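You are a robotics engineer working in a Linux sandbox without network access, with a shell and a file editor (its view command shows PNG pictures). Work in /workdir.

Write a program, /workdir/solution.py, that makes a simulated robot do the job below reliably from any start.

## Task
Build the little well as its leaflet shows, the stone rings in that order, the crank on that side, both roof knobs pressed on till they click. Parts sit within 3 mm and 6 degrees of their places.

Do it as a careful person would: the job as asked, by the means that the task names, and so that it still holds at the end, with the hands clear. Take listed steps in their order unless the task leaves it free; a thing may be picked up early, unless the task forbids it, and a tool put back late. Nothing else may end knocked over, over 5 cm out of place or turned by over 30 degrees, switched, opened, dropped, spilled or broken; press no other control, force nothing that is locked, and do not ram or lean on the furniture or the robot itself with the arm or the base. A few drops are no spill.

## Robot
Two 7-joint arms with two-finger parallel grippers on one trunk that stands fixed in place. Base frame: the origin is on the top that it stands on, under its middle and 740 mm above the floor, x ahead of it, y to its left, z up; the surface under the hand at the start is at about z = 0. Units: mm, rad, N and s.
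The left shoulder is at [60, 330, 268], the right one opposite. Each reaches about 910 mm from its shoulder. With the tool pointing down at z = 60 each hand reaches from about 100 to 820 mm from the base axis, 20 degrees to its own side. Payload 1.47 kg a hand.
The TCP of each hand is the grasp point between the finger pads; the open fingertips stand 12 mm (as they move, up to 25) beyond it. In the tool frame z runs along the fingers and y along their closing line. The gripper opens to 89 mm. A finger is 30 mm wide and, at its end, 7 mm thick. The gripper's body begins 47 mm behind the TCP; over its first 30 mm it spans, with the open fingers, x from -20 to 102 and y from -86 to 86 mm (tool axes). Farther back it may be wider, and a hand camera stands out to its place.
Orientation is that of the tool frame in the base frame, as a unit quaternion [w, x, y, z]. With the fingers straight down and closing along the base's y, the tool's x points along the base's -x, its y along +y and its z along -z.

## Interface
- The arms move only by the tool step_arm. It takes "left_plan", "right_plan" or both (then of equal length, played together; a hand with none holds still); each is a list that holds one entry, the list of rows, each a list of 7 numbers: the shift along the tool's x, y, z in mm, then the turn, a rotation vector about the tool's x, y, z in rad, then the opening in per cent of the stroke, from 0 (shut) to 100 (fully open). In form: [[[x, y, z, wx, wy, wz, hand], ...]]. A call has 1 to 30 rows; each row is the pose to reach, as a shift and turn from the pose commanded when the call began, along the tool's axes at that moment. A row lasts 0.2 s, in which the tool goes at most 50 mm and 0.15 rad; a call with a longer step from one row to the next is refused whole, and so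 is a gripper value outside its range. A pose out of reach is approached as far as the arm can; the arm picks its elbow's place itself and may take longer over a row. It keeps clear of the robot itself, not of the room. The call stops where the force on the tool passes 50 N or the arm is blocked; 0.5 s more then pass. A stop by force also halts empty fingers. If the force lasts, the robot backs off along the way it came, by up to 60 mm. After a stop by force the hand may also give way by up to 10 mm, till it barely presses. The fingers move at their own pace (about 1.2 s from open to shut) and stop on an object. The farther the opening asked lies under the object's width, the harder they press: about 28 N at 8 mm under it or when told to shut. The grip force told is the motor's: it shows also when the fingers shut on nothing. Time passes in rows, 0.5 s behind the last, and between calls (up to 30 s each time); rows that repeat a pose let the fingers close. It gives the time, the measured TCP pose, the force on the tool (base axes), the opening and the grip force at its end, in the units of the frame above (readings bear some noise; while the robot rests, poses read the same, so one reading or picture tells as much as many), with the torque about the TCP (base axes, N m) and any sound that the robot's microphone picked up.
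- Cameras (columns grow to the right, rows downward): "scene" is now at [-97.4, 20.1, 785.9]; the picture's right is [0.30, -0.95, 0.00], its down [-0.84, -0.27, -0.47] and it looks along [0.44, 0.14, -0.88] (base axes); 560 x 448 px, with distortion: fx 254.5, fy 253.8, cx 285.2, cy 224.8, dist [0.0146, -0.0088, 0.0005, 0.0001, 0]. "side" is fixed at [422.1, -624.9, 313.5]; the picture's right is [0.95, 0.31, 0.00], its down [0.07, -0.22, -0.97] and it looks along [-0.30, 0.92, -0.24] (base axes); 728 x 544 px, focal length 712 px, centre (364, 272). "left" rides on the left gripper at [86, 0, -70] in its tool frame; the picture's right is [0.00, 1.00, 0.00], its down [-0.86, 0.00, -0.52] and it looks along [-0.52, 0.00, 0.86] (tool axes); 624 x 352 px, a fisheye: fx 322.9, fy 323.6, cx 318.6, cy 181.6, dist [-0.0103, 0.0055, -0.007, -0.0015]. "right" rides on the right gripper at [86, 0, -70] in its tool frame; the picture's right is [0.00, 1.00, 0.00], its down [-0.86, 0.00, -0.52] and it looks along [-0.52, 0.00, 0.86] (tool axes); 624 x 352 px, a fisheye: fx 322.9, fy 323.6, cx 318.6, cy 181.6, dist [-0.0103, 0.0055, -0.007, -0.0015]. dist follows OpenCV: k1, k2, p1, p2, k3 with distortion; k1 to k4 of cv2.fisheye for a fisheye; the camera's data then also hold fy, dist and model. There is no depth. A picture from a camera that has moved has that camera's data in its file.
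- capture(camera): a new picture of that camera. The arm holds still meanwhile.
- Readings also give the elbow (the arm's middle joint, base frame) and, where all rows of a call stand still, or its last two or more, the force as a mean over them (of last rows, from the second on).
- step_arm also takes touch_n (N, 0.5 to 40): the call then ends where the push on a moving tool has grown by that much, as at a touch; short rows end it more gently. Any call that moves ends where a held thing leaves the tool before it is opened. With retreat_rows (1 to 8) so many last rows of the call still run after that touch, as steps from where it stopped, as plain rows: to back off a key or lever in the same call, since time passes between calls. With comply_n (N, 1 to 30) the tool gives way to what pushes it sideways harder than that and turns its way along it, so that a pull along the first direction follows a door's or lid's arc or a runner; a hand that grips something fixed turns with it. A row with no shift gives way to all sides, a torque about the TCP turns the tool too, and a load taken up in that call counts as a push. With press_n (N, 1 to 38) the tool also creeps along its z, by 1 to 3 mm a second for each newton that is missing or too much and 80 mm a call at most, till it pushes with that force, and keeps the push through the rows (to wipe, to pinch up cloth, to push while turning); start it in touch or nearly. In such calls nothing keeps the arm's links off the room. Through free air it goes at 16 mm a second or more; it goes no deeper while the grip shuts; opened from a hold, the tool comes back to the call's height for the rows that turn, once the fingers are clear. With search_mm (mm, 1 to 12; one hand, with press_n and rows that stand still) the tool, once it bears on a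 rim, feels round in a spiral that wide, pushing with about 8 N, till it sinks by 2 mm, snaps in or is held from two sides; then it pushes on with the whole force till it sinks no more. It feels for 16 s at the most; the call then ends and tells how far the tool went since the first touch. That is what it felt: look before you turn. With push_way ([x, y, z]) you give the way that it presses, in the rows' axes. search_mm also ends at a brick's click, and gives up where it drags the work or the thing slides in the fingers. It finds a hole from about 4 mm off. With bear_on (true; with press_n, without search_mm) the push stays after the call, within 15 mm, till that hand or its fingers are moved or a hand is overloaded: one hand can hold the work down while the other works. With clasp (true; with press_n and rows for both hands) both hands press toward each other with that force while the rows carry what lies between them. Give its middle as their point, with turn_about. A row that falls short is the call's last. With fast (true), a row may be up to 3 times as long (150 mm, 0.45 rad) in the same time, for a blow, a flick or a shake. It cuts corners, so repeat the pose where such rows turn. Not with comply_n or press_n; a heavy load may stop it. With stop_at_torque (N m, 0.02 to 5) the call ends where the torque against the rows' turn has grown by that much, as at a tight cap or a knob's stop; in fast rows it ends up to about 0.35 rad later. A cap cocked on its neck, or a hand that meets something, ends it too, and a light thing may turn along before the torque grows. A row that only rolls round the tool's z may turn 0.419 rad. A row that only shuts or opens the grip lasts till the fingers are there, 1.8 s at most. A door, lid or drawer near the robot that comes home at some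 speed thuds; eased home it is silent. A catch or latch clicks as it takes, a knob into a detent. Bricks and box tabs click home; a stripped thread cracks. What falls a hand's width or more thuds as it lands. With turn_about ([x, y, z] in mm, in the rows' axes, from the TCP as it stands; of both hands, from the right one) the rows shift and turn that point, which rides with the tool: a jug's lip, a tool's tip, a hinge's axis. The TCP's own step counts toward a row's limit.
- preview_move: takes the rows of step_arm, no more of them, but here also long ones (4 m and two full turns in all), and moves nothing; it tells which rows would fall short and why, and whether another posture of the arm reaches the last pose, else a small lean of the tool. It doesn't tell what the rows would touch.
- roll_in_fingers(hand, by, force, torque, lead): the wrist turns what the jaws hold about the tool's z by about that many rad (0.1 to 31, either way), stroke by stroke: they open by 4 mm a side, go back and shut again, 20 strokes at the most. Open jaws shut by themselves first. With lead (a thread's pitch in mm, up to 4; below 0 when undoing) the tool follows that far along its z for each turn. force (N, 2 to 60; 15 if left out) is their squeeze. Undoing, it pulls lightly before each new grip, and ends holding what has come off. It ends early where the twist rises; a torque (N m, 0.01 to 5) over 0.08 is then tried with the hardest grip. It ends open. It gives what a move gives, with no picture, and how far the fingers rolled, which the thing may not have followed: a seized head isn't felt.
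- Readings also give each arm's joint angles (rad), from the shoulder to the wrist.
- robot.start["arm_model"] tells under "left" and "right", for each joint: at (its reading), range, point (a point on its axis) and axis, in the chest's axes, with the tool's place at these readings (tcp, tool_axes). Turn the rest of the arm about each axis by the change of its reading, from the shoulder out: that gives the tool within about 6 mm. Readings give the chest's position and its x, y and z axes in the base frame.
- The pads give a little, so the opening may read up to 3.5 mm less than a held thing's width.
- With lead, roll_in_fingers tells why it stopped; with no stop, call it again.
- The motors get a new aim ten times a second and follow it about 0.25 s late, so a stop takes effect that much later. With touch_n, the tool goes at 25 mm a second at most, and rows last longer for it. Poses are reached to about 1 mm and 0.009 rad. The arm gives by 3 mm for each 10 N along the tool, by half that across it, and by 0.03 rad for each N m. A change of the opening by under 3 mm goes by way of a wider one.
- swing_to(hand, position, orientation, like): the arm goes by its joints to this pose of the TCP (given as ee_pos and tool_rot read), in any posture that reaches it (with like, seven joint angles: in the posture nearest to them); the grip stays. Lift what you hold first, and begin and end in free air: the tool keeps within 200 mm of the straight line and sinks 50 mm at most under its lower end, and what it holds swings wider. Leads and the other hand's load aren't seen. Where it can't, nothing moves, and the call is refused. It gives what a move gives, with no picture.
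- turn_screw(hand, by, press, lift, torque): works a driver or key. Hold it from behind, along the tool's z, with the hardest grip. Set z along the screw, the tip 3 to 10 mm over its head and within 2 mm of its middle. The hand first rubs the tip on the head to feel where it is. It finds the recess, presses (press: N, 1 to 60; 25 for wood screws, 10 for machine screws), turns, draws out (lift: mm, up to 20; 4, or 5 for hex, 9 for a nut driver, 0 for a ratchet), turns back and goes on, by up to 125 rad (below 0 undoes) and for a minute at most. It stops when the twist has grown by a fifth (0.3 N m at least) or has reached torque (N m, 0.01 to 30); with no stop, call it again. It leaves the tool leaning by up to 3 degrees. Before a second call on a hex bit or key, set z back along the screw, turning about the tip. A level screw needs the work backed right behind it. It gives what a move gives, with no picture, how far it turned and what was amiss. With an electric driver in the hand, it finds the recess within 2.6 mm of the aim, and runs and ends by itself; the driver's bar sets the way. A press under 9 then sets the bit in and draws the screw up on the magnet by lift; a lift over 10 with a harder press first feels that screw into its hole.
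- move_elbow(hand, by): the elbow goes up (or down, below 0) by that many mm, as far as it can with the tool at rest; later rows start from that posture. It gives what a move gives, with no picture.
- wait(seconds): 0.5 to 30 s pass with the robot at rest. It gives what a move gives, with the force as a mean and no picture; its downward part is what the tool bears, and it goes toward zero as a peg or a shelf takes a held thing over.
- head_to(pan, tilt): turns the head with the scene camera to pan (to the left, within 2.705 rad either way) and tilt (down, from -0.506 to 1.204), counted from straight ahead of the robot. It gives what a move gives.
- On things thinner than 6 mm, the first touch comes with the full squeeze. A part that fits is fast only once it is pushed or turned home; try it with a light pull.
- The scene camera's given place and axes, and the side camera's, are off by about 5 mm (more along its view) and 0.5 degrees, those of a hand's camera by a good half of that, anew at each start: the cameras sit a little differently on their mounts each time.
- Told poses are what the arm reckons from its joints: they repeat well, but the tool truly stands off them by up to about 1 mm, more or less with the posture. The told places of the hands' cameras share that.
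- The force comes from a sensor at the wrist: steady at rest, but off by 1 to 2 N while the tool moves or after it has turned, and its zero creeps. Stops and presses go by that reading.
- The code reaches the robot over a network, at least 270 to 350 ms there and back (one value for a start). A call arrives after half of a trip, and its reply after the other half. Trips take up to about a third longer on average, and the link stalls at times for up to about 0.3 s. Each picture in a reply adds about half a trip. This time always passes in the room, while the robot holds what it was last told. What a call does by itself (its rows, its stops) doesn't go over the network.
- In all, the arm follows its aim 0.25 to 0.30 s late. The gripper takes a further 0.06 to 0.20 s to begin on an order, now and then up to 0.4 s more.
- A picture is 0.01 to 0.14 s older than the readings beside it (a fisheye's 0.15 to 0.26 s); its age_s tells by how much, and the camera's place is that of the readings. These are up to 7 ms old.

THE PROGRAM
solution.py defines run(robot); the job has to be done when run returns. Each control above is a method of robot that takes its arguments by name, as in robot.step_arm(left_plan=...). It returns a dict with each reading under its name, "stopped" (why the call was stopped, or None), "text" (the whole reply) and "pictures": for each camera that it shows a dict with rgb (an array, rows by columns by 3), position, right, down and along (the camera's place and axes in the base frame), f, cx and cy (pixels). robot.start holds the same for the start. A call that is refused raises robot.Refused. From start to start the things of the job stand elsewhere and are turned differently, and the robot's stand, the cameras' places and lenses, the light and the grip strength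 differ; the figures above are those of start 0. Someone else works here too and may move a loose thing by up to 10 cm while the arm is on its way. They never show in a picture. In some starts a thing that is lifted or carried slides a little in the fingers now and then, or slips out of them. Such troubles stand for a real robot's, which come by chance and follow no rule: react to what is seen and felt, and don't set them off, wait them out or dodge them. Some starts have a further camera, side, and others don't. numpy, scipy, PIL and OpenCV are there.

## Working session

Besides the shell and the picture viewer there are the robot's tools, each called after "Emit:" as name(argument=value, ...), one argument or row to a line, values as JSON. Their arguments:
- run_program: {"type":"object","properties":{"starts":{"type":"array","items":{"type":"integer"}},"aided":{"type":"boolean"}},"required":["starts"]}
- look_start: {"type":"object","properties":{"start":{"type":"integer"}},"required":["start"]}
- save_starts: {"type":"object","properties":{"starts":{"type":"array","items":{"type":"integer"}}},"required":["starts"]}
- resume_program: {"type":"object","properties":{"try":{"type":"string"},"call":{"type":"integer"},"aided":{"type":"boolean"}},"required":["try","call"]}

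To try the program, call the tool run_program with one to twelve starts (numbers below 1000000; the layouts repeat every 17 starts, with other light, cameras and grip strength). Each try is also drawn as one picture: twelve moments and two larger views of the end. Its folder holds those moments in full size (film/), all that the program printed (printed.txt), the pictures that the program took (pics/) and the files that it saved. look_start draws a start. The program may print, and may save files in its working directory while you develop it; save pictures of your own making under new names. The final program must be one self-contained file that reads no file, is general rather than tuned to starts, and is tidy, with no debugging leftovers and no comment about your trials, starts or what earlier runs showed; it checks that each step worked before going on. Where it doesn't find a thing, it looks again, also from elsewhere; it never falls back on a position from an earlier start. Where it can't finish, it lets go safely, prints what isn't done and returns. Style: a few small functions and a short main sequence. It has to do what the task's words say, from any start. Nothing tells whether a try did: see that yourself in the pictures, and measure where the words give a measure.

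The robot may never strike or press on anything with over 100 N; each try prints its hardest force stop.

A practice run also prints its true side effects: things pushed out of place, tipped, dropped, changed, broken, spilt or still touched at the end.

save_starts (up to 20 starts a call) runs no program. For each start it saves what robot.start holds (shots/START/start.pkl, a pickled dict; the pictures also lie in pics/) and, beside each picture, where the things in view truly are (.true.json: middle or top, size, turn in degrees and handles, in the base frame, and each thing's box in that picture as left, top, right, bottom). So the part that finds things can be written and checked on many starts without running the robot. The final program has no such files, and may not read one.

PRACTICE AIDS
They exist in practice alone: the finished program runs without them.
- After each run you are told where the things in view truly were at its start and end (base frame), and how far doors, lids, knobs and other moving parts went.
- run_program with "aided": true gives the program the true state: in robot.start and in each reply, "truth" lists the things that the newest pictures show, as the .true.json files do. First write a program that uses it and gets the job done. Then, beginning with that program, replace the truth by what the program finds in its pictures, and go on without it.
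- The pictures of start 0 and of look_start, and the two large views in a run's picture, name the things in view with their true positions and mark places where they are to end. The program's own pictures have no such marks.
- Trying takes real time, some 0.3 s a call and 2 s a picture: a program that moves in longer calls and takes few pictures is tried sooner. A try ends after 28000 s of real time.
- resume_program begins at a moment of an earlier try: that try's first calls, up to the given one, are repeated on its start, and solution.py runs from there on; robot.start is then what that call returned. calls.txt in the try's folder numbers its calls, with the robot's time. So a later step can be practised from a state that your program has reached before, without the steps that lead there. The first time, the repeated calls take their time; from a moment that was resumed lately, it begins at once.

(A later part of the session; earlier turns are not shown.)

```bash
cd /workdir; tail -8 src/30_sight.py; sed -n 1,82p src/40_arm.py; cat src/50_room.py
```

```text
def table_edge(view, beyond):
    """The strength and y of the longest step from light to dark that runs along x, beyond a given y."""
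    cells = grid(spot(view.camera)[0] + np.arange(-200, 200, 8), np.arange(beyond, beyond + 500), [0])[:, :, 0]
    light = np.where(view.sees(cells), sample(view.tint[..., 0], view.project(cells)), np.nan)
    drop = np.sort(np.nan_to_num(light[:, :-6] - light[:, 6:], nan=-1), 0)[-24:].mean(0, where=np.arange(24)[:, None] < 8)
    return drop.max(), beyond + 3 + drop.argmax()
# ---------------------------------------------------------------- an arm

class Trouble(Exception):
    """A step didn't work out; it may be tried anew."""


class Refusal(Trouble):
    """The robot wouldn't make a move."""


class NoWay(Trouble):
    """There is no clear way to a place."""


class Missing(Trouble):
    """A thing isn't to be found anywhere."""


def wrap(angle):
    return (angle + np.pi) % (2 * np.pi) - np.pi


class Arm:
    """Kinematics, clear paths and the moves of one arm. The room gives the solids to keep clear of."""

    def __init__(self, robot, name, room):
        self.robot, self.name, self.room = robot, name, room
        self.reply = robot.start
        self.grip, self.aim = self.opening, self.pose
        self.mount_error = np.eye(4)
        self.carry(None, None)
        self.clicked = False
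        model = robot.start["arm_model"][name]
        chest = shift(*robot.start["chest position"])
        chest[:3, :3] = np.transpose(robot.start["chest axes"])
        # Near the end of a rolling joint's range the arm would swing its elbow about by itself.
        self.limits = np.array(model["range"]) + np.outer([0.13, 0, 0.13, 0, 0.13, 0, 0.13], (1, -1))
        self.axes, self.pivots = unit(model["axis"] @ chest[:3, :3].T), moved(chest, model["point"])
        tool = shift(*model["tcp"])
        tool[:3, :3] = np.transpose(model["tool_axes"])
        upright = self.links(-np.array(model["at"]))
        self.flange = upright[7] @ chest @ tool
        self.axes = np.array([link[:3, :3] @ axis for link, axis in zip(upright, self.axes)])
        self.pivots = np.array([moved(link, pivot) for link, pivot in zip(upright, self.pivots)])
        self.foot = self.pivots[0] * (1, 1, 0)
        outward = np.array([1, np.sign(self.foot[1]), 1])
        self.spheres = np.array([(link, *(self.foot + outward * point), radius)
                                 for link, a, b, radius in LINKS for point in np.linspace(a, b, 3)])
        self.column = [rod(64, (0, 10), shift(*self.foot)), rod(50, (0, 200), shift(*self.foot)),
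                       box((-105, 0), (-35, 35), (0, 70), shift(*self.foot))]
        self.mount = inv(self.pose) @ camera_pose(robot.start["pictures"][name])

    def reading(self, key):
        return np.array(self.reply[f"{self.name}_{key}"], float)

    @property
    def pose(self):
        pose = shift(*self.reading("ee_pos"))
        pose[:3, :3] = Rotation.from_quat(np.roll(self.reading("tool_rot"), -1)).as_matrix()
        return pose

    @property
    def joints(self):
        return self.reading("joint angles")

    @property
    def opening(self):
        return float(self.reading("gripper_width"))

    @property
    def hand(self):
        """The gripper and its load as spheres in the tool's frame."""
        return np.vstack([hand_spheres(self.grip), self.load])

    def carry(self, part, held):
        """Notes which part the fingers hold, and its pose in the tool's frame."""
        self.part, self.held, self.load = part, held, np.zeros((0, 4))
        if part:
            points = np.unique(np.rint(outline(placed(held, part.kind.shape), spot(self.mount), 16)[0] / 3), axis=0) * 3
            self.load, part.pose = np.column_stack([points, np.full(len(points), 2)]), None

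    def over(self, tools, rise):
# ---------------------------------------------------------------- finding things

SURE = 0.24  # a fit that scores less isn't believed


class Thing:
    """A thing of the kit. Its riders are the parts that stand in it or on it.

    Once it has been handled it may have fallen, and its haunts are the poses above the table that it may be in."""

    def __init__(self, name, pose=None):
        self.name, self.kind, self.pose, self.riders, self.haunts = name, KINDS[name], pose, [], []

    @property
    def solids(self):
        return [] if self.pose is None else placed(self.pose, self.kind.shape)

    @property
    def laden(self):
        """Its kind, with the riders as part of the shape."""
        if not self.riders:
            return self.kind
        more = placed(inv(self.pose), [solid for rider in self.riders for solid in rider.solids])
        return self.kind._replace(shape=self.kind.shape + more, period=360)

    @property
    def forms(self):
        """The kinds that it may look like."""
        return [KINDS[self.name], *TUMBLED.get(self.name, [])] if self.haunts and not self.riders else [self.laden]

    @property
    def sure(self):
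        """The least score that is believed; what may have fallen is looked at from all round, where false fits fail."""
        return SURE * (0.8 if self.haunts else 1)

    def lose(self):
        """Gives up its pose, so that it is looked for anew."""
        self.haunts, self.pose = [*self.haunts[-3:], self.pose], None

    def adopt(self, found):
        self.kind = self.kind if self.riders else found.kind
        self.move_to(found.pose)

    def move_to(self, pose):
        for rider in self.riders:
            rider.pose = pose @ inv(self.pose) @ rider.pose
        self.pose = pose


class Room:
    """What is known of the place. Things not known are taken to be no higher than the clutter."""

    def __init__(self):
        self.wall, self.wall_strength, self.clutter = 2000, 0.12, 275
        self.base, self.leaflet, self.block = Thing("base"), Thing("leaflet"), Thing("block")
        self.idle_arm, self.parts, self.views = [], [], []
        self.ghosts, self.shunned = [], []

    @property
    def posts(self):
        """The posts that stand on the base, by the number of their socket."""
        return {int(spot(inv(self.base.pose) @ part.pose)[0] > 0): part for part in self.base.riders if part.name == "post"}

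    @property
    def loose(self):
        return [part for part in self.parts if part not in self.base.riders]

    @contextmanager
    def without(self, parts):
        """The room as if these parts were gone."""
        every, self.parts = self.parts, [part for part in self.parts if part not in parts]
        yield
        self.parts = every

    def fixed(self):
        wall = box((-500, 1500), (self.wall, self.wall + 500), (0, 1500))
        return [wall, *HEAD_POLE, *self.idle_arm, *self.leaflet.solids[:1]]

    def things(self, but=()):
        return [solid for thing in (self.base, self.block, *self.parts) if thing not in but for solid in thing.solids]

    def floor(self):
        return placed(shift(z=self.clutter), TABLE)

    def solids(self):
        return self.fixed() + self.things() + self.floor() + self.ghosts

    def tall(self):
        """What the wrist may meet when it comes low."""
        return placed(shift(z=-15), self.floor()) + [solid for solid in self.things() + self.ghosts if solid.half.max() > 12
                                                     and solid.pose[2, 3] + abs(solid.pose[2, :3]) @ solid.half > 40]

    def note(self, view):
        """Keeps a view of the table, and takes the wall to stand just behind the table's edge in it."""
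        self.views.append(view)
        strength, edge = table_edge(view, int(spot(view.camera)[1]) + 30)
        if strength > self.wall_strength:
            self.wall, self.wall_strength = edge + 5, strength

    def search(self, thing, views, middle, half, decoys=(), yaws=None):
        """The best fit for a thing within half of the middle, apart from the other things."""
        kind, others = thing.kind, self.things([thing, *thing.riders])
        others += self.leaflet.solids[:1] if thing is not self.leaflet else []
        alike = [solid for other in (self.block, *self.parts) for solid in other.solids
                 if other not in (thing, *thing.riders) and likeness(kind.paint, np.array(PAINTS[other.kind.paint][0])) > 0.5]
        plan, fits = Plan(views, middle[:2], half, [*HEAD_POLE, *decoys, *(alike if thing.haunts else others)]), []
        for form in thing.forms[:2]:
            guesses = plan.guesses(kind if thing.riders else form, np.eye(4), yaws or range(0, form.period or 1, 5))
            if thing.haunts:
                guesses += plan.guesses(form, form.lying[0], range(0, 360, 5), 10) if form.lying else []
                guesses = [landed(form, pose, views[-1], others) for pose in guesses] + thing.haunts
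            fits += [settle(form, pose, views, HEAD_POLE + others, *((6, 2) if thing.haunts else ())) for pose in guesses]
        fits = [found for found in fits if np.median(distance([*others, *decoys], moved(found.pose, found.kind.probes))) > 2]
        return max(fits, key=lambda found: found.score, default=NOTHING)


def landed(kind, pose, view, solids):
    """Where a part rests on the solids that, in the view, seems to lie on the table in this pose."""
    middle = spot(pose @ kind.shape[0].pose)
    rise = spot(dropped(kind.shape, pose, solids) @ kind.shape[0].pose)[2] - middle[2]
    sight = spot(view.camera) - middle
    return dropped(kind.shape, shift(*sight[:2] * rise / sight[2]) @ pose, solids)


def postures_like(thing, found, solids):
    """The forms and poses that a fallen thing may have where one fit has it."""
    axis = found.pose[:, 2] if found.kind.lying else found.pose[:, 0]
    along = shift(*spot(found.pose @ found.kind.shape[0].pose)[:2]) @ turn(z=np.angle(axis[:2] @ (1, 1j), deg=True))
    for form in thing.forms:
        yield form, found.pose
        for rest in (np.eye(4), *form.lying):
            for spin in spins(30 if max(form.shape[0].half) < 15 and (form.period or not is_upright(rest)) else 180):
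                yield form, dropped(form.shape, along @ spin @ shift(*-spot(rest @ form.shape[0].pose)[:2]) @ rest, solids)


def look_down(arm, target, distances, turned=0, lean=0, arounds=range(0, 360, 60)):
    """Takes a picture round a spot from above, with its long side about along y unless turned."""
    ways = [moved(turn(z=around) @ turn(y=lean + more), (0, 0, -1)) for around in arounds for more in (0, 15)]
    poses = arm.view_poses(np.array(target), np.unique(np.round(ways, 6), axis=0), distances)
    cameras = turn(z=turned) @ poses @ arm.mount
    costs = 100 * (1 + cameras[:, 2, 2]) + 10 * (1 + poses[:, 2, 2]) + 8 * abs(cameras[:, 0, 0]) * (not lean)
    covered = [hidden(arm.room.things(), np.array([target]) + (0, 0, 8), spot(pose @ arm.mount))[0] for pose in poses[::12]]
    if arm.travel(poses, costs + 30 * np.repeat(covered, 12) + norm(poses[:, :3, 3] - target, axis=1) / 15 * bool(lean)) is None:
        return []
    arm.room.note(arm.look())
    return arm.room.views[-1:]


def park(arm):
    """Takes an arm high over the table; gives the solids that it then takes up."""
    arm.travel([shift(*(arm.foot + (270, -50, 350))) @ turn(z=yaw) @ DOWN for yaw in range(-60, 61, 30)])
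    return arm.solids(range(1, 8)) + [ball(110, moved(arm.pose, (20, 0, -70)))]


def find_base(arm, room):
    start = spot(arm.pose)[1] - 100
    for x, dy in itertools.product((280, 480, 150), (0, -250, 250, -500)):
        views = look_down(arm, (x, start + dy, 0), (400, 440))
        found = room.search(room.base, views, (x, start + dy), (300, 450)) if views else NOTHING
        if found.score > SURE:
            room.base.pose = found.pose
            return
    raise Trouble("didn't find the base")


def find_leaflet(arm, room):
    x, y, _ = spot(room.base.pose)
    for dy in (0, 150, -150, 300, -300):
        look_down(arm, (x + 200, y + dy, 0), (400, 440))
        found = room.search(room.leaflet, room.views, (x + 280, y), (160, 500), yaws=range(-110, -69))
        if found.score > SURE:
            room.leaflet.pose, room.clutter = found.pose, 170
            return
    raise Trouble("didn't find the leaflet")


def examine(arm, room, thing, hunch, decoys):
    """Looks closely at what may be the thing: from above and, if it may have fallen, from all round."""
    views = look_down(arm, hunch, (190, 230, 280), 45, 20 * (hunch[2] > 40))
    found = room.search(thing, views, hunch, (150, 150), decoys) if views else NOTHING
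    log('above', found.score, None if found.pose is None else untwist(found.pose))
    if thing.haunts and not thing.riders and found.score > 0.7 * SURE:
        room.ghosts += placed(found.pose, found.kind.shape)
        for around in (0, 120, 240):
            views += look_down(arm, middle_of(found), (150, 190, 230), lean=32, arounds=around + np.array([-30, 0, 30]))
        others = room.things([thing])
        fits = [settle(form, pose, views, HEAD_POLE + others, 6, 4) for form, pose in postures_like(thing, found, others)]
        found = max(fits, key=lambda found: found.score)
        DEV('examined', arm, thing, views, found, fits)
    return found, views


def middle_of(found):
    return moved(found.pose, found.kind.probes).mean(0)


def find(arm, room, thing, around):
    """Finds a thing in the views so far, or else in new ones, first from over a spot. What isn't sure is looked at closely."""
    x, y, _ = spot(room.base.pose)
    lookouts = [(x + dx, y + dy) for dx in (-130, 130) for dy in (-190, 0, 190)]
    lookouts = [around[:2], around[:2], *sorted(lookouts, key=lambda at: norm(at - around[:2]))]
    room.ghosts = [solid for pose in thing.haunts for solid in placed(pose, thing.kind.shape)]
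    views = room.views[-1:] if thing.haunts else room.views[-6:]
    for lap in range(3):
        decoys = []
        for k, at in enumerate(lookouts):
            found = room.search(thing, views, (x, y), np.array([300, 320]) + 12 * k, decoys) if views else NOTHING
            if SURE / 2 < found.score and (found.score < SURE or thing.haunts):
                hunch = middle_of(found)
                log('hunch', thing.name, k, found.score, untwist(found.pose))
                room.ghosts += placed(found.pose, found.kind.shape)
                found, views = examine(arm, room, thing, hunch, decoys)
                decoys.append(ball(12, hunch))
            log('find', thing.name, [form is found.kind for form in thing.forms], k, found.score, None if found.pose is None else untwist(found.pose))
            if found.score > thing.sure:
                room.ghosts = []
                return thing.adopt(found._replace(pose=faced(thing.name, found.pose, views, room.things([thing]))))
            views = look_down(arm, (*at, 0), (270, 310), 90 * ((k + lap) % 2), 25 * (k == 1))
    raise Missing(f"didn't find the {thing.name}")


def find_posts(room):
    """Finds which way the two posts stand in their block."""
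    block = room.block
    block.pose = settle(block.kind, block.pose, room.views, (), 8).pose
    block.riders = [Thing("post", faced("post", block.pose @ nest, room.views, block.solids)) for nest in NESTS]
    room.parts = list(block.riders)


def calibrate_on_base(arm, room):
    views = []
    for yaw in (90, 180, 270):
        offers = list(itertools.product((0, -20, 20), (115, 145, 185)))
        poses = [shift(*spot(room.base.pose)[:2], z) @ turn(z=yaw + more) @ DOWN for more, z in offers]
        if arm.travel(poses, [abs(more) / 4 + z / 4 for more, z in offers]) is not None:
            views.append(arm.look())
    if len(views) < 2:
        raise Trouble("couldn't get a close look at the base")
    room.base.pose = calibrate(arm, room.base.kind.shape, room.base.pose, views)


def survey(arm, room):
    """Finds the base, the leaflet and all parts, and calibrates the hand's camera."""
    find_base(arm, room)
    find_leaflet(arm, room)
    x, y, _ = spot(room.base.pose)
    for dx, dy in ((110, 170), (-110, 170), (-130, -150), (110, -150)):
        look_down(arm, (x + dx, y + dy, 0), (300, 340))
    find(arm, room, room.block, np.array([x, y + 150]))
    find_posts(room)
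    room.clutter = 55
    calibrate_on_base(arm, room)
    find_posts(room)
    for name in ("roof", "beam", "windlass", "red ring", "cream ring", "grey ring", "grey ring", "knob", "knob", "pail"):
        room.parts.append(Thing(name))
        find(arm, room, room.parts[-1], np.array([x - 100, y + 100]))
```

```bash
cd /workdir; cat src/55_leaflet.py src/60_pick.py
```

```text
# ---------------------------------------------------------------- reading the leaflet

# Patches of the sheet: the flanks of the rings in steps 2 and 3, in the order in which they go on,
# and the two ends of the well as drawn from above, where the crank may stand out.
RING_MARKS = [dots(u + np.r_[-10:-4.9:0.5, 5:10.1:0.5], v + np.r_[-4:3.1:0.5], [0])
              for u, v in ((-50, 222.5), (-50, 240), (50.5, 225), (50.5, 241))]
CRANK_MARKS = [dots(u + np.r_[-6:6.1:0.5], np.r_[43:53:0.5], [0]) for u in (170, 78)]

# Where a part belongs on the base, how far above that it meets what guides it, the sockets whose posts do that,
# and how far aside it may seem to sit: until the roof is on, the posts may lean with it.
Place = namedtuple("Place", "pose depth guides slack", defaults=[(), 3])


def inks(arm, room, marks):
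    """Yields the tints in patches of the leaflet, against its paper, from one viewpoint after another."""
    leaflet = room.leaflet
    for far, aside, tilt in itertools.product((175, 215), (0, 15, -15), (0, 15)):
        sheet = leaflet.pose @ SHEET
        way = (sheet @ turn(-tilt, aside))[:3, 2] * -1
        poses = arm.view_poses(moved(sheet, np.vstack(marks).mean(0)), [way], [far])
        if arm.travel(poses, 30 * abs((poses @ arm.mount)[:, 2, 0])) is None:
            continue
        view = arm.look()
        leaflet.pose = fit(leaflet.kind.shape, leaflet.pose, [view, *room.views[:2]], (8, 8, 0, 0, 0, 2)).pose
        if view.sees(moved(leaflet.pose @ SHEET, np.vstack(marks))).all():
            around = [mark.mean(0) + dots(np.r_[-24:25:2], np.r_[-6:7:2], [0]) for mark in marks]
            tints, papers = ([view.tints(moved(leaflet.pose @ SHEET, mark)) for mark in some] for some in (marks, around))
            yield [tint - paper[paper[:, 0] > np.percentile(paper[:, 0], 80)].mean(0) for tint, paper in zip(tints, papers)]


def lead(values):
    """By how much the greatest value exceeds the next."""
    return np.diff(np.sort(values))[-1]


def read_rings(arm, room):
    """The rings from the bottom up: the reddest drawn is the red one, and the warmest other one the cream one."""
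    for patches in inks(arm, room, RING_MARKS):
        tints = np.array([patch[patch[:, 0] < np.median(patch[:, 0])].mean(0) for patch in patches])
        red = tints[:, 1].argmax()
        warmth = np.where(np.arange(4) == red, -1, tints[:, 1] + tints[:, 2])
        log('rings', tints[:, 1], warmth)
        if lead(tints[:, 1]) > 0.06 and lead(warmth) > 0.02:
            return [{red: "red ring", warmth.argmax(): "cream ring"}.get(k, "grey ring") for k in range(4)]
    raise Trouble("couldn't read the order of the rings")


def read_crank(arm, room):
    """The windlass's turn on the base: 0 with its crank on the right, 180 with it on the left."""
    for patches in inks(arm, room, CRANK_MARKS):
        wood = [np.percentile(patch[:, 1], 98) for patch in patches]
        log('crank', np.array(wood))
        if lead(wood) > 0.05:
            return 180 * np.argmax(wood)
    raise Trouble("couldn't read the side of the crank")


def read_steps(arm, room):
    rings, crank = read_rings(arm, room), read_crank(arm, room)
    return [*((name, Place(SHAFT @ shift(z=12 * k), 46 - 12 * k)) for k, name in enumerate(rings)),
            ("pail", Place(SEAT, 6)),
            *(("post", Place(socket, 18)) for socket in SOCKETS[::-1]),
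            ("windlass", Place(shift(0, 8.3, 87.6) @ turn(z=crank), 9, (0, 1), 7)),
            ("beam", Place(shift(0, 20, 126), 45, (0, 1), 7)),
            ("roof", Place(shift(0, 20, 127), 35, (0, 1))),
            *(("knob", Place(SOCKETS[k] @ shift(z=150), 7, (k,), 3.5)) for k in (0, 1))]
# ---------------------------------------------------------------- ways to hold a part

SLANTS = (0, 8, -8, 16, -16, 24, -24, 32, -32, 42, -42, 52, -52)
LYING_SLANTS = (58, 50, 42, 34, 24, 0)
GAPS = (7, 5, 3.5, 2.5)  # between each open finger and the part
DETOUR = 35  # what it costs to set a part down on the way


def grasp(width, depth, slant):
    """The tool's pose round the origin, slanted about its closing line, with its lowest corner at this depth."""
    aside = 11 * np.tanh(slant / 22)
    over = (depth - (15 - abs(aside)) * np.sin(np.radians(abs(slant)))) / np.cos(np.radians(slant))
    return turn(y=slant) @ DOWN @ shift(aside, 0, over - fingertip(width))


def holds_of(part):
    """The tool's poses in a part's frame, by point, yaw, half turn and slant; their costs; and which do for building."""
    kind, (width, points, depth, yaws, rolls) = part.kind, part.kind.pinch
    grasps = [grasp(width, depth, slant) for slant in SLANTS]
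    if kind.lying and not is_upright(part.pose):
        grasps += [turn(y=tilt(part.pose) * side) @ grasp(width, width / 2 - 1.8, -side * slant)
                   for side in (1, -1) for slant in LYING_SLANTS]
    holds = np.array([[[shift(*point) @ turn(x=roll) @ turn(z=yaw + half) @ grasps for half in (0, 180)]
                       for yaw in yaws] for point in points for roll in rolls])
    lean = 180 - tilt(holds)
    rank = np.arange(len(holds)).reshape(-1, 1, 1, 1) // len(rolls)
    askew = abs(np.sin(np.radians(2 * np.reshape(yaws, (-1, 1, 1))))) * bool(kind.period)
    tips = (holds @ [[-15, 15], [0, 0], [fingertip(width)] * 2, [1, 1]])[..., 2, :]
    free = Arm.hand_room(holds.reshape(-1, 4, 4), hand_spheres(width + 2), kind.shape).reshape(lean.shape) > 0
    builds = free & (rank == 0) & (lean < 38) & (tips.min(-1) > 0.5) & (not kind.rolls)
    return holds, np.where(free, lean / 2 + DETOUR * (lean > 45) + 3 * rank + 5 * askew, np.inf), builds


def clearance(arm, width, tools, solids, gap=GAPS[-1]):
    """How far the hand keeps from the solids when it comes down to these poses, open by the gap, and shuts to the width."""
    rooms = [arm.hand_room(arm.over(tools, rise), hand_spheres(width + 2 * gap), solids) for rise in (0, 15, 35, 60, 90, 120)]
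    return np.min([*rooms, arm.hand_room(tools, hand_spheres(width), solids)], 0)


def tightness(arm, width, tools, solids):
    clear = clearance(arm, width, tools, solids)
    return np.where(clear > 1, 200 / np.maximum(clear, 1) ** 2, np.inf)


def opening_at(arm, room, part, tool):
    """The opening that leaves the most play, to the part as well as to what stands round it."""
    width, solids = part.kind.pinch.width, room.things([part])
    return width + 2 * max(GAPS, key=lambda gap: min(gap, clearance(arm, width, tool[None], solids, gap)[0]))


def strain(arm, tools):
    """The cost of the postures at these poses, which is more where the arm can't rise from them as it is."""
    joints, costs = arm.postures(tools)
    return costs / 4 + 20 * ~arm.follow(joints, [arm.over(tools, rise) for rise in (25, 50, 75)])


def awkwardness(arm, room, width, tools, costs, but):
    """Adds the cost of having the hand at these poses: infinite if it can't get there without touching other things."""
    hand, solids = hand_spheres(width), room.things(but) + room.fixed() + arm.column
    terms = (lambda some: np.where((tilt(some) > 113) & (arm.hand_room(some, hand, TABLE) > 0.8), 0, np.inf),
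             lambda some: tightness(arm, width, some, solids),
             lambda some: 8 * (arm.hand_room(some, hand[hand[:, 3] > 10], room.floor()) < 0),
             lambda some: strain(arm, some),
             lambda some: arm.postures(arm.over(some, 70))[1] / 4)
    costs = costs + np.zeros(tools.shape[:-2])
    for term in terms:
        left = np.isfinite(costs)
        costs[left] += term(tools[left]) if left.any() else 0
    return costs


def hold_options(arm, room, part, place):
    """The ways to hold the part, what each costs, and with which it goes straight to its place, if it has one."""
    (holds, costs, builds), width = holds_of(part), part.kind.pinch.width
    take = awkwardness(arm, room, width, part.pose @ holds, costs, [part])
    give = np.full(take.shape, np.inf)
    if place:
        give = awkwardness(arm, room, width, room.base.pose @ place.pose @ holds, np.where(builds, 0, np.inf), [part])
        give = give.min({0: (1, 2), 180: 2, 360: ()}[part.kind.period], keepdims=True) + np.zeros(take.shape)
        give -= np.nan_to_num(give.min(), posinf=0)
    left = np.isfinite(take)
    return holds[left], (take + np.minimum(give, DETOUR + 15))[left], (give < DETOUR + 15)[left]


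def choose(arm, room, name, place):
    """The part to pick up next: one of this name that was handled before, or the handiest, or one that is in its way."""
    named, offers = [part for part in room.loose if part.name == name], []
    detour = max(DETOUR - 10 * len(room.shunned), 10)
    named = [part for part in named if part.haunts] or named
    for part in named:
        others = [other for other in room.loose if other is not part]
        with room.without(others):
            holds, costs, _ = hold_options(arm, room, part, place)
            tools = part.pose @ holds
            joints = arm.postures(tools)[0] if len(tools) else None
        if len(tools):
            tight = np.array([np.where(arm.wrist_room(joints, other.solids) > 12, 0, np.inf)
                              + tightness(arm, part.kind.pinch.width, tools, other.solids) for other in others] + [0 * costs])
            costs += np.minimum(tight, detour).sum(0) + shunning(room, tools)
            worst = tight[:, costs.argmin()]
            offers.append((costs.min(), others[worst.argmax()] if worst.max() > detour else part))
            log('offer', name, costs.min(), offers[-1][1].name, worst.max())
    return min(offers, key=lambda offer: offer[0])[1] if offers else named[0]


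def shunning(room, tools):
    """The cost of being like poses in which there was trouble."""
    return sum(20 * (norm((tools - pose)[:, :2, 3], axis=1) < 80) * np.exp(-2 * ((tools - pose)[:, :3, :3] ** 2).sum((1, 2)))
               for pose in room.shunned)


# ---------------------------------------------------------------- picking up

def raised(arm, room, tools):
    """The poses lifted until the hand and its load are well over the things."""
    rises, solids, hand = np.arange(168, -1, -6), room.things() + room.floor(), np.vstack([arm.hand, hand_spheres(0)])
    clear = np.cumprod([arm.hand_room(arm.over(tools, rise), hand, solids) > 12 for rise in rises], 0)
    return np.array([arm.over(tool, rises[max(count - 1, 0)]) for count, tool in zip(clear.sum(0), tools)])


def lift(arm, room):
    high = raised(arm, room, arm.aim[None])[0]
    if not np.allclose(high, arm.aim):
        arm.move(high, 15)


def go_over(arm, room, tools, costs):
    """Goes over the best of the poses from which the tool can come straight down; gives its index."""
    order = np.argsort(costs)[:np.isfinite(costs).sum()]
    for some in (order[k:k + 12] for k in range(0, min(len(order), 60), 12)):
        best = arm.travel(raised(arm, room, tools[some]), costs[some], tools[some])
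        if best is not None:
            return some[best]
    raise NoWay("found no clear way")


def come_down(arm, tool, force):
    """Goes over the pose and then down to it; tells whether a touch stopped it."""
    arm.move(arm.over(tool, max(spot(arm.aim)[2] - spot(tool)[2], 0)))
    return arm.feel(tool, 5, force)


def look_again(arm, room, part):
    """Finds the part anew under the hand, for it may have been moved."""
    thing = room.block if part in room.block.riders else part
    view, before, screens = arm.look(), thing.pose, room.things([thing, *thing.riders])
    found = settle(thing.laden, before, [view], screens)
    other = room.search(thing, [view], spot(before), (170, 170))
    log('look', part.name, found.score, untwist(inv(before) @ found.pose)[[0, 1, 5]], 'other', other.score, untwist(other.pose) if other.score else None)
    DEV('hover', arm, part, view, before, found.pose)
    if found.score > max(thing.sure, other.score / (1.4 if thing.haunts else 1.1)):
        room.views.append(view)
    else:
        found, room.views = NOTHING if thing.haunts else other, [view]
    if found.score < thing.sure:
        room.shunned.append(arm.pose)
        thing.haunts = thing.haunts or [before]
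        return find(arm, room, thing, spot(before))
    thing.adopt(found)
    part.pose = faced(part.name, part.pose, room.views[-5:] if part.haunts else room.views[-3:], room.things([part]))
    if thing is not part and settle(part.kind, part.pose, [view], room.things([part])).score < SURE / 2:
        thing.riders.remove(part)
        look_again(arm, room, part)


def shut_on(arm, room, part, hold):
    """Takes a last look at the part between the fingers, centres them on it and shuts them."""
    view, screens = arm.look(), room.things([part])
    found, earlier = (fit(part.kind.shape, part.pose, [one], (2, 2, 0, 0, 0, 2), screens, shift(*spot(arm.aim)))
                      for one in (view, room.views[-1]))
    log('between', found.score, 'of', earlier.score, found.seen, untwist(inv(part.pose) @ found.pose)[[0, 1, 5]], 'hold', untwist(inv(DOWN) @ arm.aim)[3:])
    DEV('between', arm, part, view, part.pose)
    if found.score < max(part.sure, 0.55 * earlier.score):
        raise Trouble(f"the {part.name} isn't between the fingers")
    off = spot(found.pose @ hold) - spot(part.pose @ hold)
    if norm(off) > 1:
        arm.move(shift(*off) @ arm.aim)
    spin = heading(inv(found.pose) @ faced(part.name, found.pose, [*room.views[-3:], view], screens))
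    arm.set_grip(0)
    log('shut', arm.opening, 'spin', spin)
    room.views = []
    if abs(arm.opening - part.kind.pinch.width + 1) > 4:
        raise Trouble(f"missed the {part.name}")
    return inv(hold) @ turn(z=45 * round(spin / 45))  # flat sides come to lie against the pads


def drag(arm, room, part):
    """Draws a low part out from where the fingers can't get round it, with their shut tips pressed on it."""
    solids, points = room.things([part]) + room.fixed() + arm.column, skin(part.solids, 6) + (0, 0, 2)
    if points[:, 2].max() > 70:
        raise Trouble(f"can't get at the {part.name}")
    ways = (spins(15) @ shift(30))[:, :3, 3]
    rooms = np.minimum(distance(solids, points + np.multiply.outer((0.2, 0.6, 1), ways)[:, :, None]), 30)
    way = shift(*ways[(rooms.mean(2) + rooms.min(2)).sum(0).argmax()])
    columns = moved(part.pose, part.kind.pinch.points)[:, None] + dots([0], [0], np.arange(0, 30, 0.5))
    tops = [column[distance(part.solids, column) < 0.5][-1] for column in columns if distance(part.solids, column[0]) < 0.5]
    tools = np.array([shift(*top) @ spin @ turn(y=slant) @ DOWN @ shift(15 * np.sign(slant), 0, -fingertip(0))
                      for top in tops for spin in spins(30) for slant in SLANTS])
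    arm.set_grip(0)
    costs = awkwardness(arm, room, 0, tools, (180 - tilt(tools)) / 2 + shunning(room, tools), [part])
    tool = tools[go_over(arm, room, tools, awkwardness(arm, room, 0, way @ tools, costs, [part]))]
    log('drag', part.name, spot(way), spot(tool), 180 - tilt(tool))
    come_down(arm, shift(z=-4) @ tool, 3)
    arm.step(straight(arm.aim, way @ arm.aim, 4), press_n=5, push_way=(-arm.aim[2, :3]).tolist())
    part.lose()
    lift(arm, room)


def pick(arm, room, part, place):
    """Picks the part up, unless it has been moved or has to be; tells whether it is then held ready for its place."""
    holds, costs, ready = hold_options(arm, room, part, place)
    arm.grip = max(arm.grip, part.kind.pinch.width + 2 * GAPS[0])
    try:
        best = go_over(arm, room, part.pose @ holds, costs + shunning(room, part.pose @ holds))
    except NoWay:
        return drag(arm, room, part)
    kind, hold, planned = part.kind, holds[best], part.pose @ holds[best]
    log('hold', part.name, 'cost', costs[best], 'ready', ready[best], 'lean', 180 - tilt(hold), spot(hold))
    arm.set_grip(opening_at(arm, room, part, planned))
    hover = arm.aim
    look_again(arm, room, part)
    part.pose = min(part.pose @ spins(part.kind.period), key=lambda pose: norm(untwist(inv(planned) @ pose @ hold)[3:]))
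    off = untwist(inv(planned) @ part.pose @ hold)
    if part.kind is not kind or norm(off[:3]) > 8 or norm(off[3:]) > 12 or arm.aim is not hover:
        return False
    if come_down(arm, part.pose @ hold, 5):
        raise Trouble(f"touched something on the way to the {part.name}")
    held = shut_on(arm, room, part, hold)
    if part in room.block.riders:
        room.block.riders.remove(part)
    part.haunts = [part.pose] + ([room.base.pose @ shift(z=up) @ place.pose for up in (0, place.depth)] if place else [])
    DEV('gripped', arm, part)
    arm.carry(part, held)
    lift(arm, room)
    DEV('lifted', arm, part)
    return ready[best]
```

```bash
cd /workdir; cat src/70_put.py src/80_job.py; cat build.sh dev/log.py; cat lg.sh lf.sh resume.sh
```

```text
# ---------------------------------------------------------------- putting in place

# Tries at an opening, in steps along the camera's way of looking, which is measured worst, and across it.
NUDGES = 0.9 * np.array([(0, 0), (0, 0), (1, 0), (-1, 0), (0, 1), (0, -1), (2, 0), (-2, 0), (1, 1), (-1, -1), (1, -1), (-1, 1)])


def measure_hold(arm, room, view):
    """Works out from a picture how the part sits in the fingers, where it may have slid; tells whether it could."""
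    part = arm.part
    pose, shape = view.tool @ arm.held, part.kind.shape
    pinch = view.tool @ shift(*min(moved(arm.held, part.kind.pinch.points), key=lambda point: norm(point - (0, 0, 20))))
    firm = fit(shape, pose, [view], (1.5, 1.5, 0.3, 1, 1.5, 0.5), room.things(), pinch)
    slid = NOTHING
    for pivot in (0, 20, -20, 40, -40, 60, -60, 85, -85):
        if pivot == 0 or max(firm.score, slid.score) < 0.42:
            trial = fit(shape, pinch @ turn(y=pivot) @ inv(pinch) @ pose, [view], (4, 1, 9, 1, 10, 1), room.things(), pinch)
            slid = trial if trial.score >= 1.15 * slid.score else slid
    six = lambda found: untwist(inv(pinch) @ found.pose @ inv(pose) @ pinch)
    log('hold firm', firm.score, six(firm)[[0, 1, 4]], 'slid', slid.score, six(slid)[[0, 2, 4]], 'SLID' * (slid.score > 1.3 * firm.score))
    DEV('measure', arm, part, view, arm.held, room.base.pose)
    found = slid if slid.score > 1.3 * firm.score else firm
    if found.score > SURE:
        arm.carry(part, inv(view.tool) @ found.pose)
    view.screens += placed(view.tool @ arm.held, shape)
    return found.score > SURE


def measure_base(room, views):
    """Sets the base's pose right, as this posture of the arm sees it."""
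    base = room.base
    found = fit(base.kind.shape, base.pose, views, (3, 3, 0.5, 0, 0, 1), room.things([base]))
    log('base', found.score, found.seen, untwist(inv(base.pose) @ found.pose)[[0, 1, 2, 5]])
    if found.score > 0.35:
        base.move_to(found.pose)


def measure_posts(room, views):
    """Works out how the posts lean; under the roof they stand where its holes are."""
    roof = next((part for part in room.base.riders if part.name == "roof"), None)
    if roof:
        found = fit(roof.kind.shape, roof.pose, views, (3, 3, 0.5, 0, 1, 1.5), room.things([roof]))
        log('  roof', found.score, found.seen, untwist(inv(room.base.pose) @ found.pose))
        roof.pose = found.pose if found.score > 0.35 else roof.pose
    for k, post in room.posts.items():
        if roof:
            upright = room.base.pose @ SOCKETS[k]
            off = min(moved(roof.pose, [(-52, 0, 37), (52, 0, 37)]) - moved(upright, (0, 0, 150)), key=norm)
            post.pose = shift(*off[:2]) @ upright
            continue
        found = fit(post.kind.shape, post.pose, views, (0.5, 0.5, 0, 3, 3, 1), room.things([post]), post.pose @ shift(z=9))
        log('  post', found.score, found.seen, moved(inv(room.base.pose) @ found.pose, (0, 0, 157))[:2])
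        post.pose = found.pose if found.score > 0.35 and found.seen > 0.07 else post.pose


def side_views(arm):
    """Pictures from the left and right of where the hand is, to see past what it holds."""
    middle, views = arm.aim, []
    for side in (1, -1):
        poses = [shift(*side * far * middle[:3, 1] + (0, 0, up)) @ middle for far in (90, 65, 40) for up in (0, 30)]
        arm.move(next(filter(arm.can_move, poses), middle))
        views.append(arm.look())
        arm.move(middle)
    return views


def entry_shift(room, place):
    """The motion that takes a part from straight over its place to where the leaning posts meet it."""
    if not place.guides:
        return np.eye(4)
    height = (0, 0, 157 if spot(place.pose)[2] > 112 else 87)
    upright = np.array([moved(room.base.pose @ SOCKETS[k], height)[:2] for k in place.guides])
    leaning = np.array([moved(room.posts[k].pose, height)[:2] for k in place.guides])
    ways = [(points[-1] - points[0]) @ (1, 1j) for points in (upright, leaning)]
    yaw = np.angle(ways[1] * ways[0].conjugate(), deg=True) if len(place.guides) > 1 else 0
    return shift(*leaning.mean(0)) @ turn(z=yaw) @ shift(*-upright.mean(0))


def bring(arm, room, place):
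    """Carries the part over its place and measures both; gives the pose on the base that the part is to take."""
    goals = place.pose @ spins(arm.part.kind.period)
    tools = room.base.pose @ goals @ inv(arm.held)
    blind = [hidden(room.things(), moved(tool, arm.load[:, :3]), spot(tool @ arm.mount)).mean()
             for tool in shift(z=place.depth) @ tools]
    costs = awkwardness(arm, room, arm.part.kind.pinch.width, tools, 40 * np.array(blind) + shunning(room, tools), [])
    goal, held = goals[go_over(arm, room, tools, costs)], arm.held
    DEV('brought', arm, arm.part)
    views = side_views(arm) if place.guides else [arm.look()]
    if not any([measure_hold(arm, room, view) for view in views]):
        raise Trouble(f"can't make out the {arm.part.name} in the fingers")
    if tilt(inv(held) @ arm.held) > 14:
        raise Trouble(f"the {arm.part.name} has turned in the fingers")
    measure_base(room, views)
    if place.guides:
        measure_posts(room, views)
    return goal


def insert(arm, room, place, goal, nudge):
    """Lowers the part into its place, bringing leaning posts upright with it; gives how far it stayed short."""
    ahead = unit(arm.aim[:3, 0] * (1, 1, 0))
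    home = shift(*nudge[0] * ahead + nudge[1] * np.cross(ahead, (0, 0, 1))) @ room.base.pose @ goal @ inv(arm.held)
    entry = entry_shift(room, place) @ home
    if arm.part.name == "knob":
        home = entry
    if not (come_down(arm, shift(z=place.depth + 4) @ entry, 5) or arm.feel(shift(z=place.depth - 5) @ entry, 1.5, 5)):
        if not arm.feel(shift(z=min(2, place.depth - 5)) @ home, 4, 8):
            arm.feel(shift(z=-4) @ home, 1, 6)
    log('insert', nudge, 'short', spot(arm.pose)[2] - spot(home)[2], 'of', place.depth, 'foot', (spot(arm.pose @ arm.held) - spot(home @ arm.held))[:2])
    return spot(arm.pose)[2] - spot(home)[2]


def release(arm, room, pose):
    """Lets go of the part in this pose; from under one that is to topple the fingers are drawn back."""
    part = arm.part
    arm.carry(None, None)
    part.pose = pose
    arm.set_grip(part.kind.pinch.width + 2 * GAPS[-1] if part.kind.rolls else opening_at(arm, room, part, arm.aim))
    if part.kind.rolls:
        arm.move(arm.aim @ shift(z=-30), 8)
    lift(arm, room)


def put(arm, room, place):
    """Puts the held part in its place and lets go of it."""
    goal, part, held = bring(arm, room, place), arm.part, arm.held
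    for nudge in NUDGES:
        short = insert(arm, room, place, goal, nudge)
        if -3.5 < short < min(4, place.depth / 3):
            return release(arm, room, room.base.pose @ goal)
        DEV('down', arm, part, arm.look(), arm.held, room.base.pose)
        if 0.7 < short - place.depth < 8:
            # It met the rim early, so it is farther along the camera's line of sight than it seemed.
            sight = spot(arm.held) - spot(arm.mount)
            arm.carry(part, shift(*sight * (place.depth - short) / (arm.aim[2, :3] @ sight)) @ arm.held)
        arm.move(shift(z=max(place.depth - short, 0) + (42 if part.name == "post" else 14)) @ arm.aim, 10)
        measure_hold(arm, room, arm.look())
        if tilt(inv(held) @ arm.held) > 14:
            break
    raise Trouble(f"the {part.name} didn't go in")


def sits(room, part, place, views):
    """Whether the views show the part where it belongs."""
    kind = part.kind
    if not views or norm(spot(part.pose) - spot(room.base.pose @ place.pose)) > 15 or kind.rolls:
        return False
    measure_base(room, views)
    measure_posts(room, views)
    goal = min(room.base.pose @ place.pose @ spins(kind.period), key=lambda goal: norm(goal - part.pose))
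    if tilt(inv(goal) @ part.pose) > 20 or kind.period == 360 and abs(heading(inv(goal) @ part.pose)) > 45:
        return False
    middle, screens = shift(z=kind.probes[:, 2].mean()), room.things([part])
    found = fit(kind.shape, goal, views, (5, 5, 5, 4, 4, 4 * bool(kind.period)), screens, goal @ middle)
    pose = faced(part.name, found.pose, views, screens)
    off = untwist(inv(goal @ middle) @ pose @ middle)
    log('check', found.score, found.seen, off)
    for view in views: DEV('check', view.arm, part, view, goal)
    if found.score < 0.3 or norm(off[:2]) > place.slack or abs(off[2]) > 3 or norm(off[3:5]) > 6 or abs(off[5]) > 5.5:
        return False
    part.pose = pose if part.name == "post" else goal
    return True


def press_home(arm, room, knob):
    """Presses on a knob with shut fingers till it clicks."""
    arm.set_grip(0)
    tools = shift(*spot(knob.pose) + (0, 0, 18 + fingertip(0))) @ spins(30) @ DOWN
    tool = tools[go_over(arm, room, tools, np.zeros(len(tools)))]
    come_down(arm, shift(z=5) @ tool, 5)
    for force in (12, 20):
        if not arm.clicked:
            arm.feel(shift(z=-10) @ tool, 1, force)
    lift(arm, room)


# ---------------------------------------------------------------- setting down on the way

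def free_spots(arm, room, radius):
    """The roomiest spots on the table round the base for a thing of this radius, each with its cost."""
    spots = dots(*2 * [np.arange(-240, 241, 20)], [0])
    spots = spots[norm(spots, axis=1) < 260] + spot(room.base.pose) * (1, 1, 0)
    keep_off = ((room.things(), 0), (room.base.solids, 40), (room.fixed(), 50), (arm.column + HEAD_POLE, 80))
    space = np.min([distance(solids, spots + (0, 0, 5)) - more for solids, more in keep_off], 0) - radius
    chosen = []
    for k in np.argsort(-space)[:(space > 10).sum()]:
        if spots[k, 0] > arm.foot[0] and all(norm(spots[k] - other) > 70 for other, _ in chosen):
            chosen.append((spots[k], 300 / space[k] + 4000 / norm(spots[k] - arm.foot)))
    return chosen[:6]


def rests(kind, held):
    """Poses over the origin in which a held part can be let go, and their costs.

    It may stand, be about to drop onto its foot, lie, or at worst be as it hangs in the upright hand."""
    line, points = unit(held[1, :3] * (1, 1, 0)), skin(kind.shape, 4)
    tilts = {0: 0, 90: 60, -90: 60} if kind.lying else {0: 0}
    if kind.lying and points[:, 2].max() < 40:
        tilts.update({14: 4, -14: 4, 22: 8, -22: 8, 28: 14, -28: 14})
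    turns = [(turn(x=roll), 0) for roll in kind.rolls] or [(turn(*line * angle), cost) for angle, cost in tilts.items()]
    hand = hand_spheres(kind.pinch.width)
    for turned, cost in [*turns, (DOWN @ held, 150)]:
        pose = shift(*-moved(turned, kind.probes).mean(0)) @ turned
        lowest = moved(pose, points)[:, 2].min()
        drop = max(lowest + 1 - Arm.hand_room(shift(z=500) @ pose @ inv(held)[None], hand, TABLE)[0] + 500, 0)
        yield shift(z=drop - lowest) @ pose, cost + 8 * drop


def set_down(arm, room):
    """Sets the held part down on a free spot, so that it can be picked up in a better way; or else where it was."""
    part, kind, width = arm.part, arm.part.kind, arm.part.kind.pinch.width
    measure_hold(arm, room, arm.look())
    offers = [(shift(*at) @ spin @ rest, cost + more) for rest, more in rests(kind, arm.held)
              for at, cost in free_spots(arm, room, norm(moved(rest, skin(kind.shape, 10))[:, :2], axis=1).max())
              for spin in spins(30)]
    poses, costs = (np.array(column) for column in zip(*offers, (part.haunts[0], 200)))
    tools = poses @ inv(arm.held)
    costs = awkwardness(arm, room, width, tools, costs + shunning(room, tools), [])
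    lying = np.flatnonzero((abs(tilt(poses) - 90) < 6) & np.isfinite(costs) & bool(kind.lying))
    if len(lying):
        slanted = grasp(width, width / 2 - 1.8, LYING_SLANTS[0])
        again = [shift(*moved(pose, kind.pinch.points[0])) @ turn(z=heading(pose @ turn(y=-90))) @ slanted for pose in poses[lying]]
        costs[lying] += np.minimum(awkwardness(arm, room, width, np.array(again), 0, []), 80)
    pose = poses[go_over(arm, room, tools, costs)]
    log('set down', part.name, spot(pose), 'tilt', tilt(pose), costs.min())
    if not come_down(arm, shift(z=4) @ pose @ inv(arm.held), 4):
        arm.feel(shift(z=-10) @ arm.aim, 1, 3)
    release(arm, room, pose)
    if tilt(pose) < 1 and not (kind.lying and part.haunts and not is_upright(part.haunts[0])):
        part.haunts = [pose]
    else:
        part.lose()
# ---------------------------------------------------------------- the job

def free_hand(arm, room):
    """Gets the hand empty and up."""
    if not arm.part and arm.grip == 0:
        arm.set_grip(min(arm.opening + 8, FULLY_OPEN))
    lift(arm, room)
    if arm.part:
        set_down(arm, room)


def regroup(arm, room):
    """Frees the hand, and finds any part that has left the fingers."""
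    free_hand(arm, room)
    for part in room.parts:
        if part.pose is None:
            find(arm, room, part, spot(arm.pose))


def advance(arm, room, part, place):
    """Brings a part nearer to its place, or out of the way if it has none; tells whether it is then in its place."""
    if not (place and sits(room, part, place, room.views[-4:])):
        if not pick(arm, room, part, place):
            return False
        arm.clicked = False
        put(arm, room, place)
        if not sits(room, part, place, side_views(arm)):
            raise Trouble(f"the {part.name} doesn't sit right")
    if part.name == "knob" and not arm.clicked:
        press_home(arm, room, part)
        if not (arm.clicked and sits(room, part, place, side_views(arm))):
            raise Trouble("the knob didn't click on")
    return True


def fit_part(arm, room, name, place):
    """Does one step of the leaflet, trying anew after trouble."""
    room.shunned, arm.clicked = [], False
    for _ in range(24):
        part = None
        try:
            regroup(arm, room)
            part = choose(arm, room, name, place)
            if advance(arm, room, part, place if part.name == name else None):
                return room.base.riders.append(part)
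        except Missing:
            raise
        except Trouble as trouble:
            print(f"Trying anew: {trouble}")
            log('TROUBLE', str(trouble), arm.reply['clock'], spot(arm.pose))
            room.shunned.append(arm.pose)
            if part and part.pose is not None and part not in room.block.riders:
                part.lose()
            if len(room.shunned) >= 10:
                break
    raise Trouble(f"gave up on the {name}")


def withdraw(arm, room):
    """Sets down what the hand still holds and takes the arm out of the way."""
    try:
        free_hand(arm, room)
        park(arm)
    except Trouble as trouble:
        print(f"Couldn't withdraw: {trouble}")


def run(robot):
    room = Room()
    arm = Arm(robot, "left", room)
    steps = RESUME(arm, room)
    try:
        if not steps:
            room.wall = 13 + arm.leftmost()
            room.idle_arm = park(Arm(robot, "right", room))
            survey(arm, room)
            steps = read_steps(arm, room)
            log('wall', room.wall, 'base', untwist(room.base.pose), len(room.views))
        while steps:
            DEV('step', arm, room, steps)
            fit_part(arm, room, *steps[0])
            steps.pop(0)
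    except Trouble as trouble:
        print(f"Not done: {trouble}; left to fit: {', '.join(name for name, _ in steps) or 'all'}")
        log('FAILED', str(trouble))
    withdraw(arm, room)
    log('END', arm.reply['clock'], time.process_time())
#!/bin/bash
cd /workdir; python3 - "$@" <<'P'
import glob,sys
parts=[open(f).read().strip('\n') for f in sorted(glob.glob('src/*.py'))]+[open(f).read() for f in sys.argv[1:]]
open('solution.py','w').write('\n\n\n'.join(parts)+'\n')
P
python3 -c "import solution"
import pickle, time, base64
np.set_printoptions(precision=2, suppress=True, linewidth=250)
LOG = open('log.txt', 'w') if __name__ != 'solution' else None
RECORD = []
RECFILE = open('record.pks', 'wb') if LOG else None
CALLS = [0]
STATE = None
def log(*a):
    print(*[('%.2f' % x if isinstance(x, float) else x) for x in a], file=LOG, flush=True)
_init = View.__init__
def _look(self):
    reply = self.robot.capture(camera=self.name); picture = reply['pictures'][self.name]; CALLS[0] += 1
    view = View(picture, self)
    view.raw = (picture, {k: x for k, x in self.reply.items() if k not in ('pictures', 'truth')} | {'truth': reply.get('truth')}, self.mount_error)
    try:
        truth = reply.get('truth') or []
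        truth = truth['things'] if isinstance(truth, dict) else truth
        for t in truth if self.part else ():
            pose = self.pose @ self.held
            mine = moved(pose, {'post': (0, -6, 78.5), 'windlass': (11.7, 6, 6), 'beam': (0, 0, 5), 'roof': (0, 0, 18.5), 'knob': (0, 0, 9), 'pail': (0, 0, 16.5)}.get(self.part.name, (0, 0, 6)))
            if self.part.name.split()[-1] == t['name'].split()[-1] and norm(np.array(t['centre']) - mine) < 11.5:
                log('    truth-mine in tool', (np.array(t['centre']) - mine) @ self.pose[:3, :3], 'yaw', t['yaw'] - heading(pose) if self.part.kind.period else '', 'tilt', t['tilt'])
    except Exception as e:
        log('truth?', repr(e))
    ALL.append(view.raw); pickle.dump(ALL.pop(), ALLFILE); ALLFILE.flush()
    return view
Arm.look = _look
EXAMFILE = open('exam.pks', 'wb') if LOG else None
ALL = []; ALLFILE = open('all.pks', 'wb') if LOG else None
def DEV(tag, arm, *a):
    if tag == 'step':
        room, steps = a; k = 12 - len(steps)
        NOW[:] = k, steps[0][0]
        log('== STEP', k, steps[0][0], 'clock', arm.reply['clock'], 'cpu', time.process_time(), 'call', CALLS[0])
        pickle.dump(dict(k=k, calls=CALLS[0], start={x: y for x, y in START[0].items() if x not in ('pictures', 'truth')} | {'pictures': {n: {x: y for x, y in p.items() if x != 'rgb'} for n, p in START[0]['pictures'].items()}},
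                         mount=arm.mount_error, aim=arm.aim, grip=arm.grip, wall=room.wall, clutter=room.clutter, idle=[tuple(s) for s in room.idle_arm], steps=[(n, tuple(p)) for n, p in steps],
                         poses=[t.pose for t in (room.base, room.leaflet, room.block)], parts=[(t.name, t.pose, t in room.base.riders, t in room.block.riders) for t in room.parts]), open(f'state{k}.pkl', 'wb'))
        return
    if tag in ('lifted', 'brought'):
        if (NOW[0], tag) in DROPS and arm.part and arm.part.name == NOW[1]: _drop(arm, tag)
        return
    if tag == 'examined':
        thing, views, found, fits = a
        log('examined', len(views), 'views', sorted([(round(f.score, 2), int(tilt(f.pose))) for f in fits], reverse=True)[:8])
        pickle.dump((tag, thing.name, [v.raw for v in views], (found.pose, thing.haunts, [tuple(s) for s in arm.room.things([thing])])), EXAMFILE); EXAMFILE.flush()
        return
    if tag == 'gripped':
        a = (a[0], arm.look(), a[0].pose)
    RECORD.append((tag, a[0].name, a[1].raw, a[2:]))
    pickle.dump(RECORD.pop(), RECFILE); RECFILE.flush()
START = []
_ainit = Arm.__init__
def _anew(self, robot, name, room):
    now = robot.start
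    if STATE: robot.start = STATE['start']
    START.append(robot.start)
    _ainit(self, robot, name, room)
    robot.start = self.reply = now
Arm.__init__ = _anew
def RESUME(arm, room):
    if not STATE: return []
    s = STATE; CALLS[0] = s['calls']
    arm.mount_error, arm.aim, arm.grip = s['mount'], s['aim'], s['grip']
    room.wall, room.wall_strength, room.clutter, room.idle_arm = s['wall'], 9, s['clutter'], [Solid(*x) for x in s['idle']]
    room.base.pose, room.leaflet.pose, room.block.pose = s['poses']
    room.parts = [Thing(n, p) for n, p, *_ in s['parts']]
    room.base.riders, room.block.riders = ([t for t, x in zip(room.parts, s['parts']) if x[k]] for k in (2, 3))
    if 'lost' in s:
        part = [t for t in room.loose if t.name == s['steps'][0][0]][s['lost']]
        if part in room.block.riders: room.block.riders.remove(part)
        part.haunts, part.pose, arm.aim, arm.grip = [part.pose, room.base.pose @ s['steps'][0][1][0]], None, arm.pose, 0
    arm.step([arm.aim])
    return [(n, Place(*p)) for n, p in s['steps']]
_call = Arm.call
def _logged(self, control, aim, **arguments):
    CALLS[0] += 1
    try:
        return _call(self, control, aim, **arguments)
    finally:
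        for line in self.reply['text'].split('\n'):
            if any(w in line for w in ('leant', 'click', 'thud', 'sound', 'heard')): log('  TEXT', line[:200])
        stop = self.reply['stopped']
        if stop and 'changed by as much as was asked' not in stop: log('  STOP', control, stop[:160], 'opening', self.opening)
Arm.call = _logged
NOW, DROPS = [None, None], []
def _drop(arm, tag):
    DROPS.remove((NOW[0], tag)); log('INDUCED DROP', arm.part.name, tag, spot(arm.pose))
    part, held = arm.part, arm.held
    arm.carry(None, None); arm.set_grip(part.kind.pinch.width + 5); arm.carry(part, held); arm.set_grip(0)
_swing = Arm.swing
def _swing_drop(self, start, goal):
    if (NOW[0], 'mid') in DROPS and self.part and self.part.name == NOW[1]:
        DROPS.remove((NOW[0], 'mid')); u = np.random.default_rng(NOW[0] + CALLS[0]).uniform(0.1, 0.7)
        mid = start + (goal - start) * u
        _swing(self, start, mid); log('INDUCED DROP', self.part.name, 'mid', spot(self.pose))
        far = norm(spot(self.tools(goal)) - spot(self.tools(mid))); n = int(max(far / 30, np.abs(goal - mid).max() / 0.06)) + 2
        poses = self.tools(np.linspace(mid, goal, n + 1)[1:6]); part, held = self.part, self.held
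        self.carry(None, None); self.grip = part.kind.pinch.width + 5
        try: self.step(poses)
        except Trouble as e: log('drop?', e)
        _swing(self, self.joints, goal); self.carry(part, held); self.set_grip(0)
    _swing(self, start, goal)
Arm.swing = _swing_drop
_find = find
def find(arm, room, thing, around):
    _find(arm, room, thing, around)
    if thing.haunts:
        for t in (room.views[-1].raw[1].get('truth') or []):
            if t['name'].split()[-1] == thing.name.split()[-1]: log('    truth', t['name'], np.array(t['centre']), t['yaw'], t['tilt'])
#!/bin/bash
grep -v "STOP step_arm stopped in row .* (left hand): the force on the tool changed" /workdir/runs/$1*/log.txt | cut -c1-${2:-220}
#!/bin/bash
# ./lf.sh RUN FROMPATTERN : short log
./lg.sh $1 ${3:-150} | sed -n "/$2/,\$p" | grep -v "truth \(grey\|cream\|red\|gas\)\|^offer\|^base\|^  roof\|^  post\|^refused\|^find .* 0.00 None\|STOP step_arm stopped in row .* held"
#!/bin/bash
# ./resume.sh RUN STEP [CALL] : builds solution.py to go on from that step; prints the call number. With CALL: the step's part is lost at that call
cd /workdir; python3 - "$@" <<'P'
import glob,sys,base64,pickle
f=glob.glob('runs/%s*/state%s.pkl'%tuple(sys.argv[1:3]))[0]; s=pickle.load(open(f,'rb'))
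if len(sys.argv)>3: s['calls']=int(sys.argv[3]); s['lost']=int(sys.argv[4]) if len(sys.argv)>4 else 0
open('dev/state.py','w').write('STATE = pickle.loads(base64.b64decode(%r))\n'%base64.b64encode(pickle.dumps(s)))
c=s['calls']; print(f,'call',c, [l for l in open(f.rsplit('/',1)[0]+'/calls.txt') if l.startswith('%d '%c)])
P
./build.sh dev/log.py dev/state.py
```

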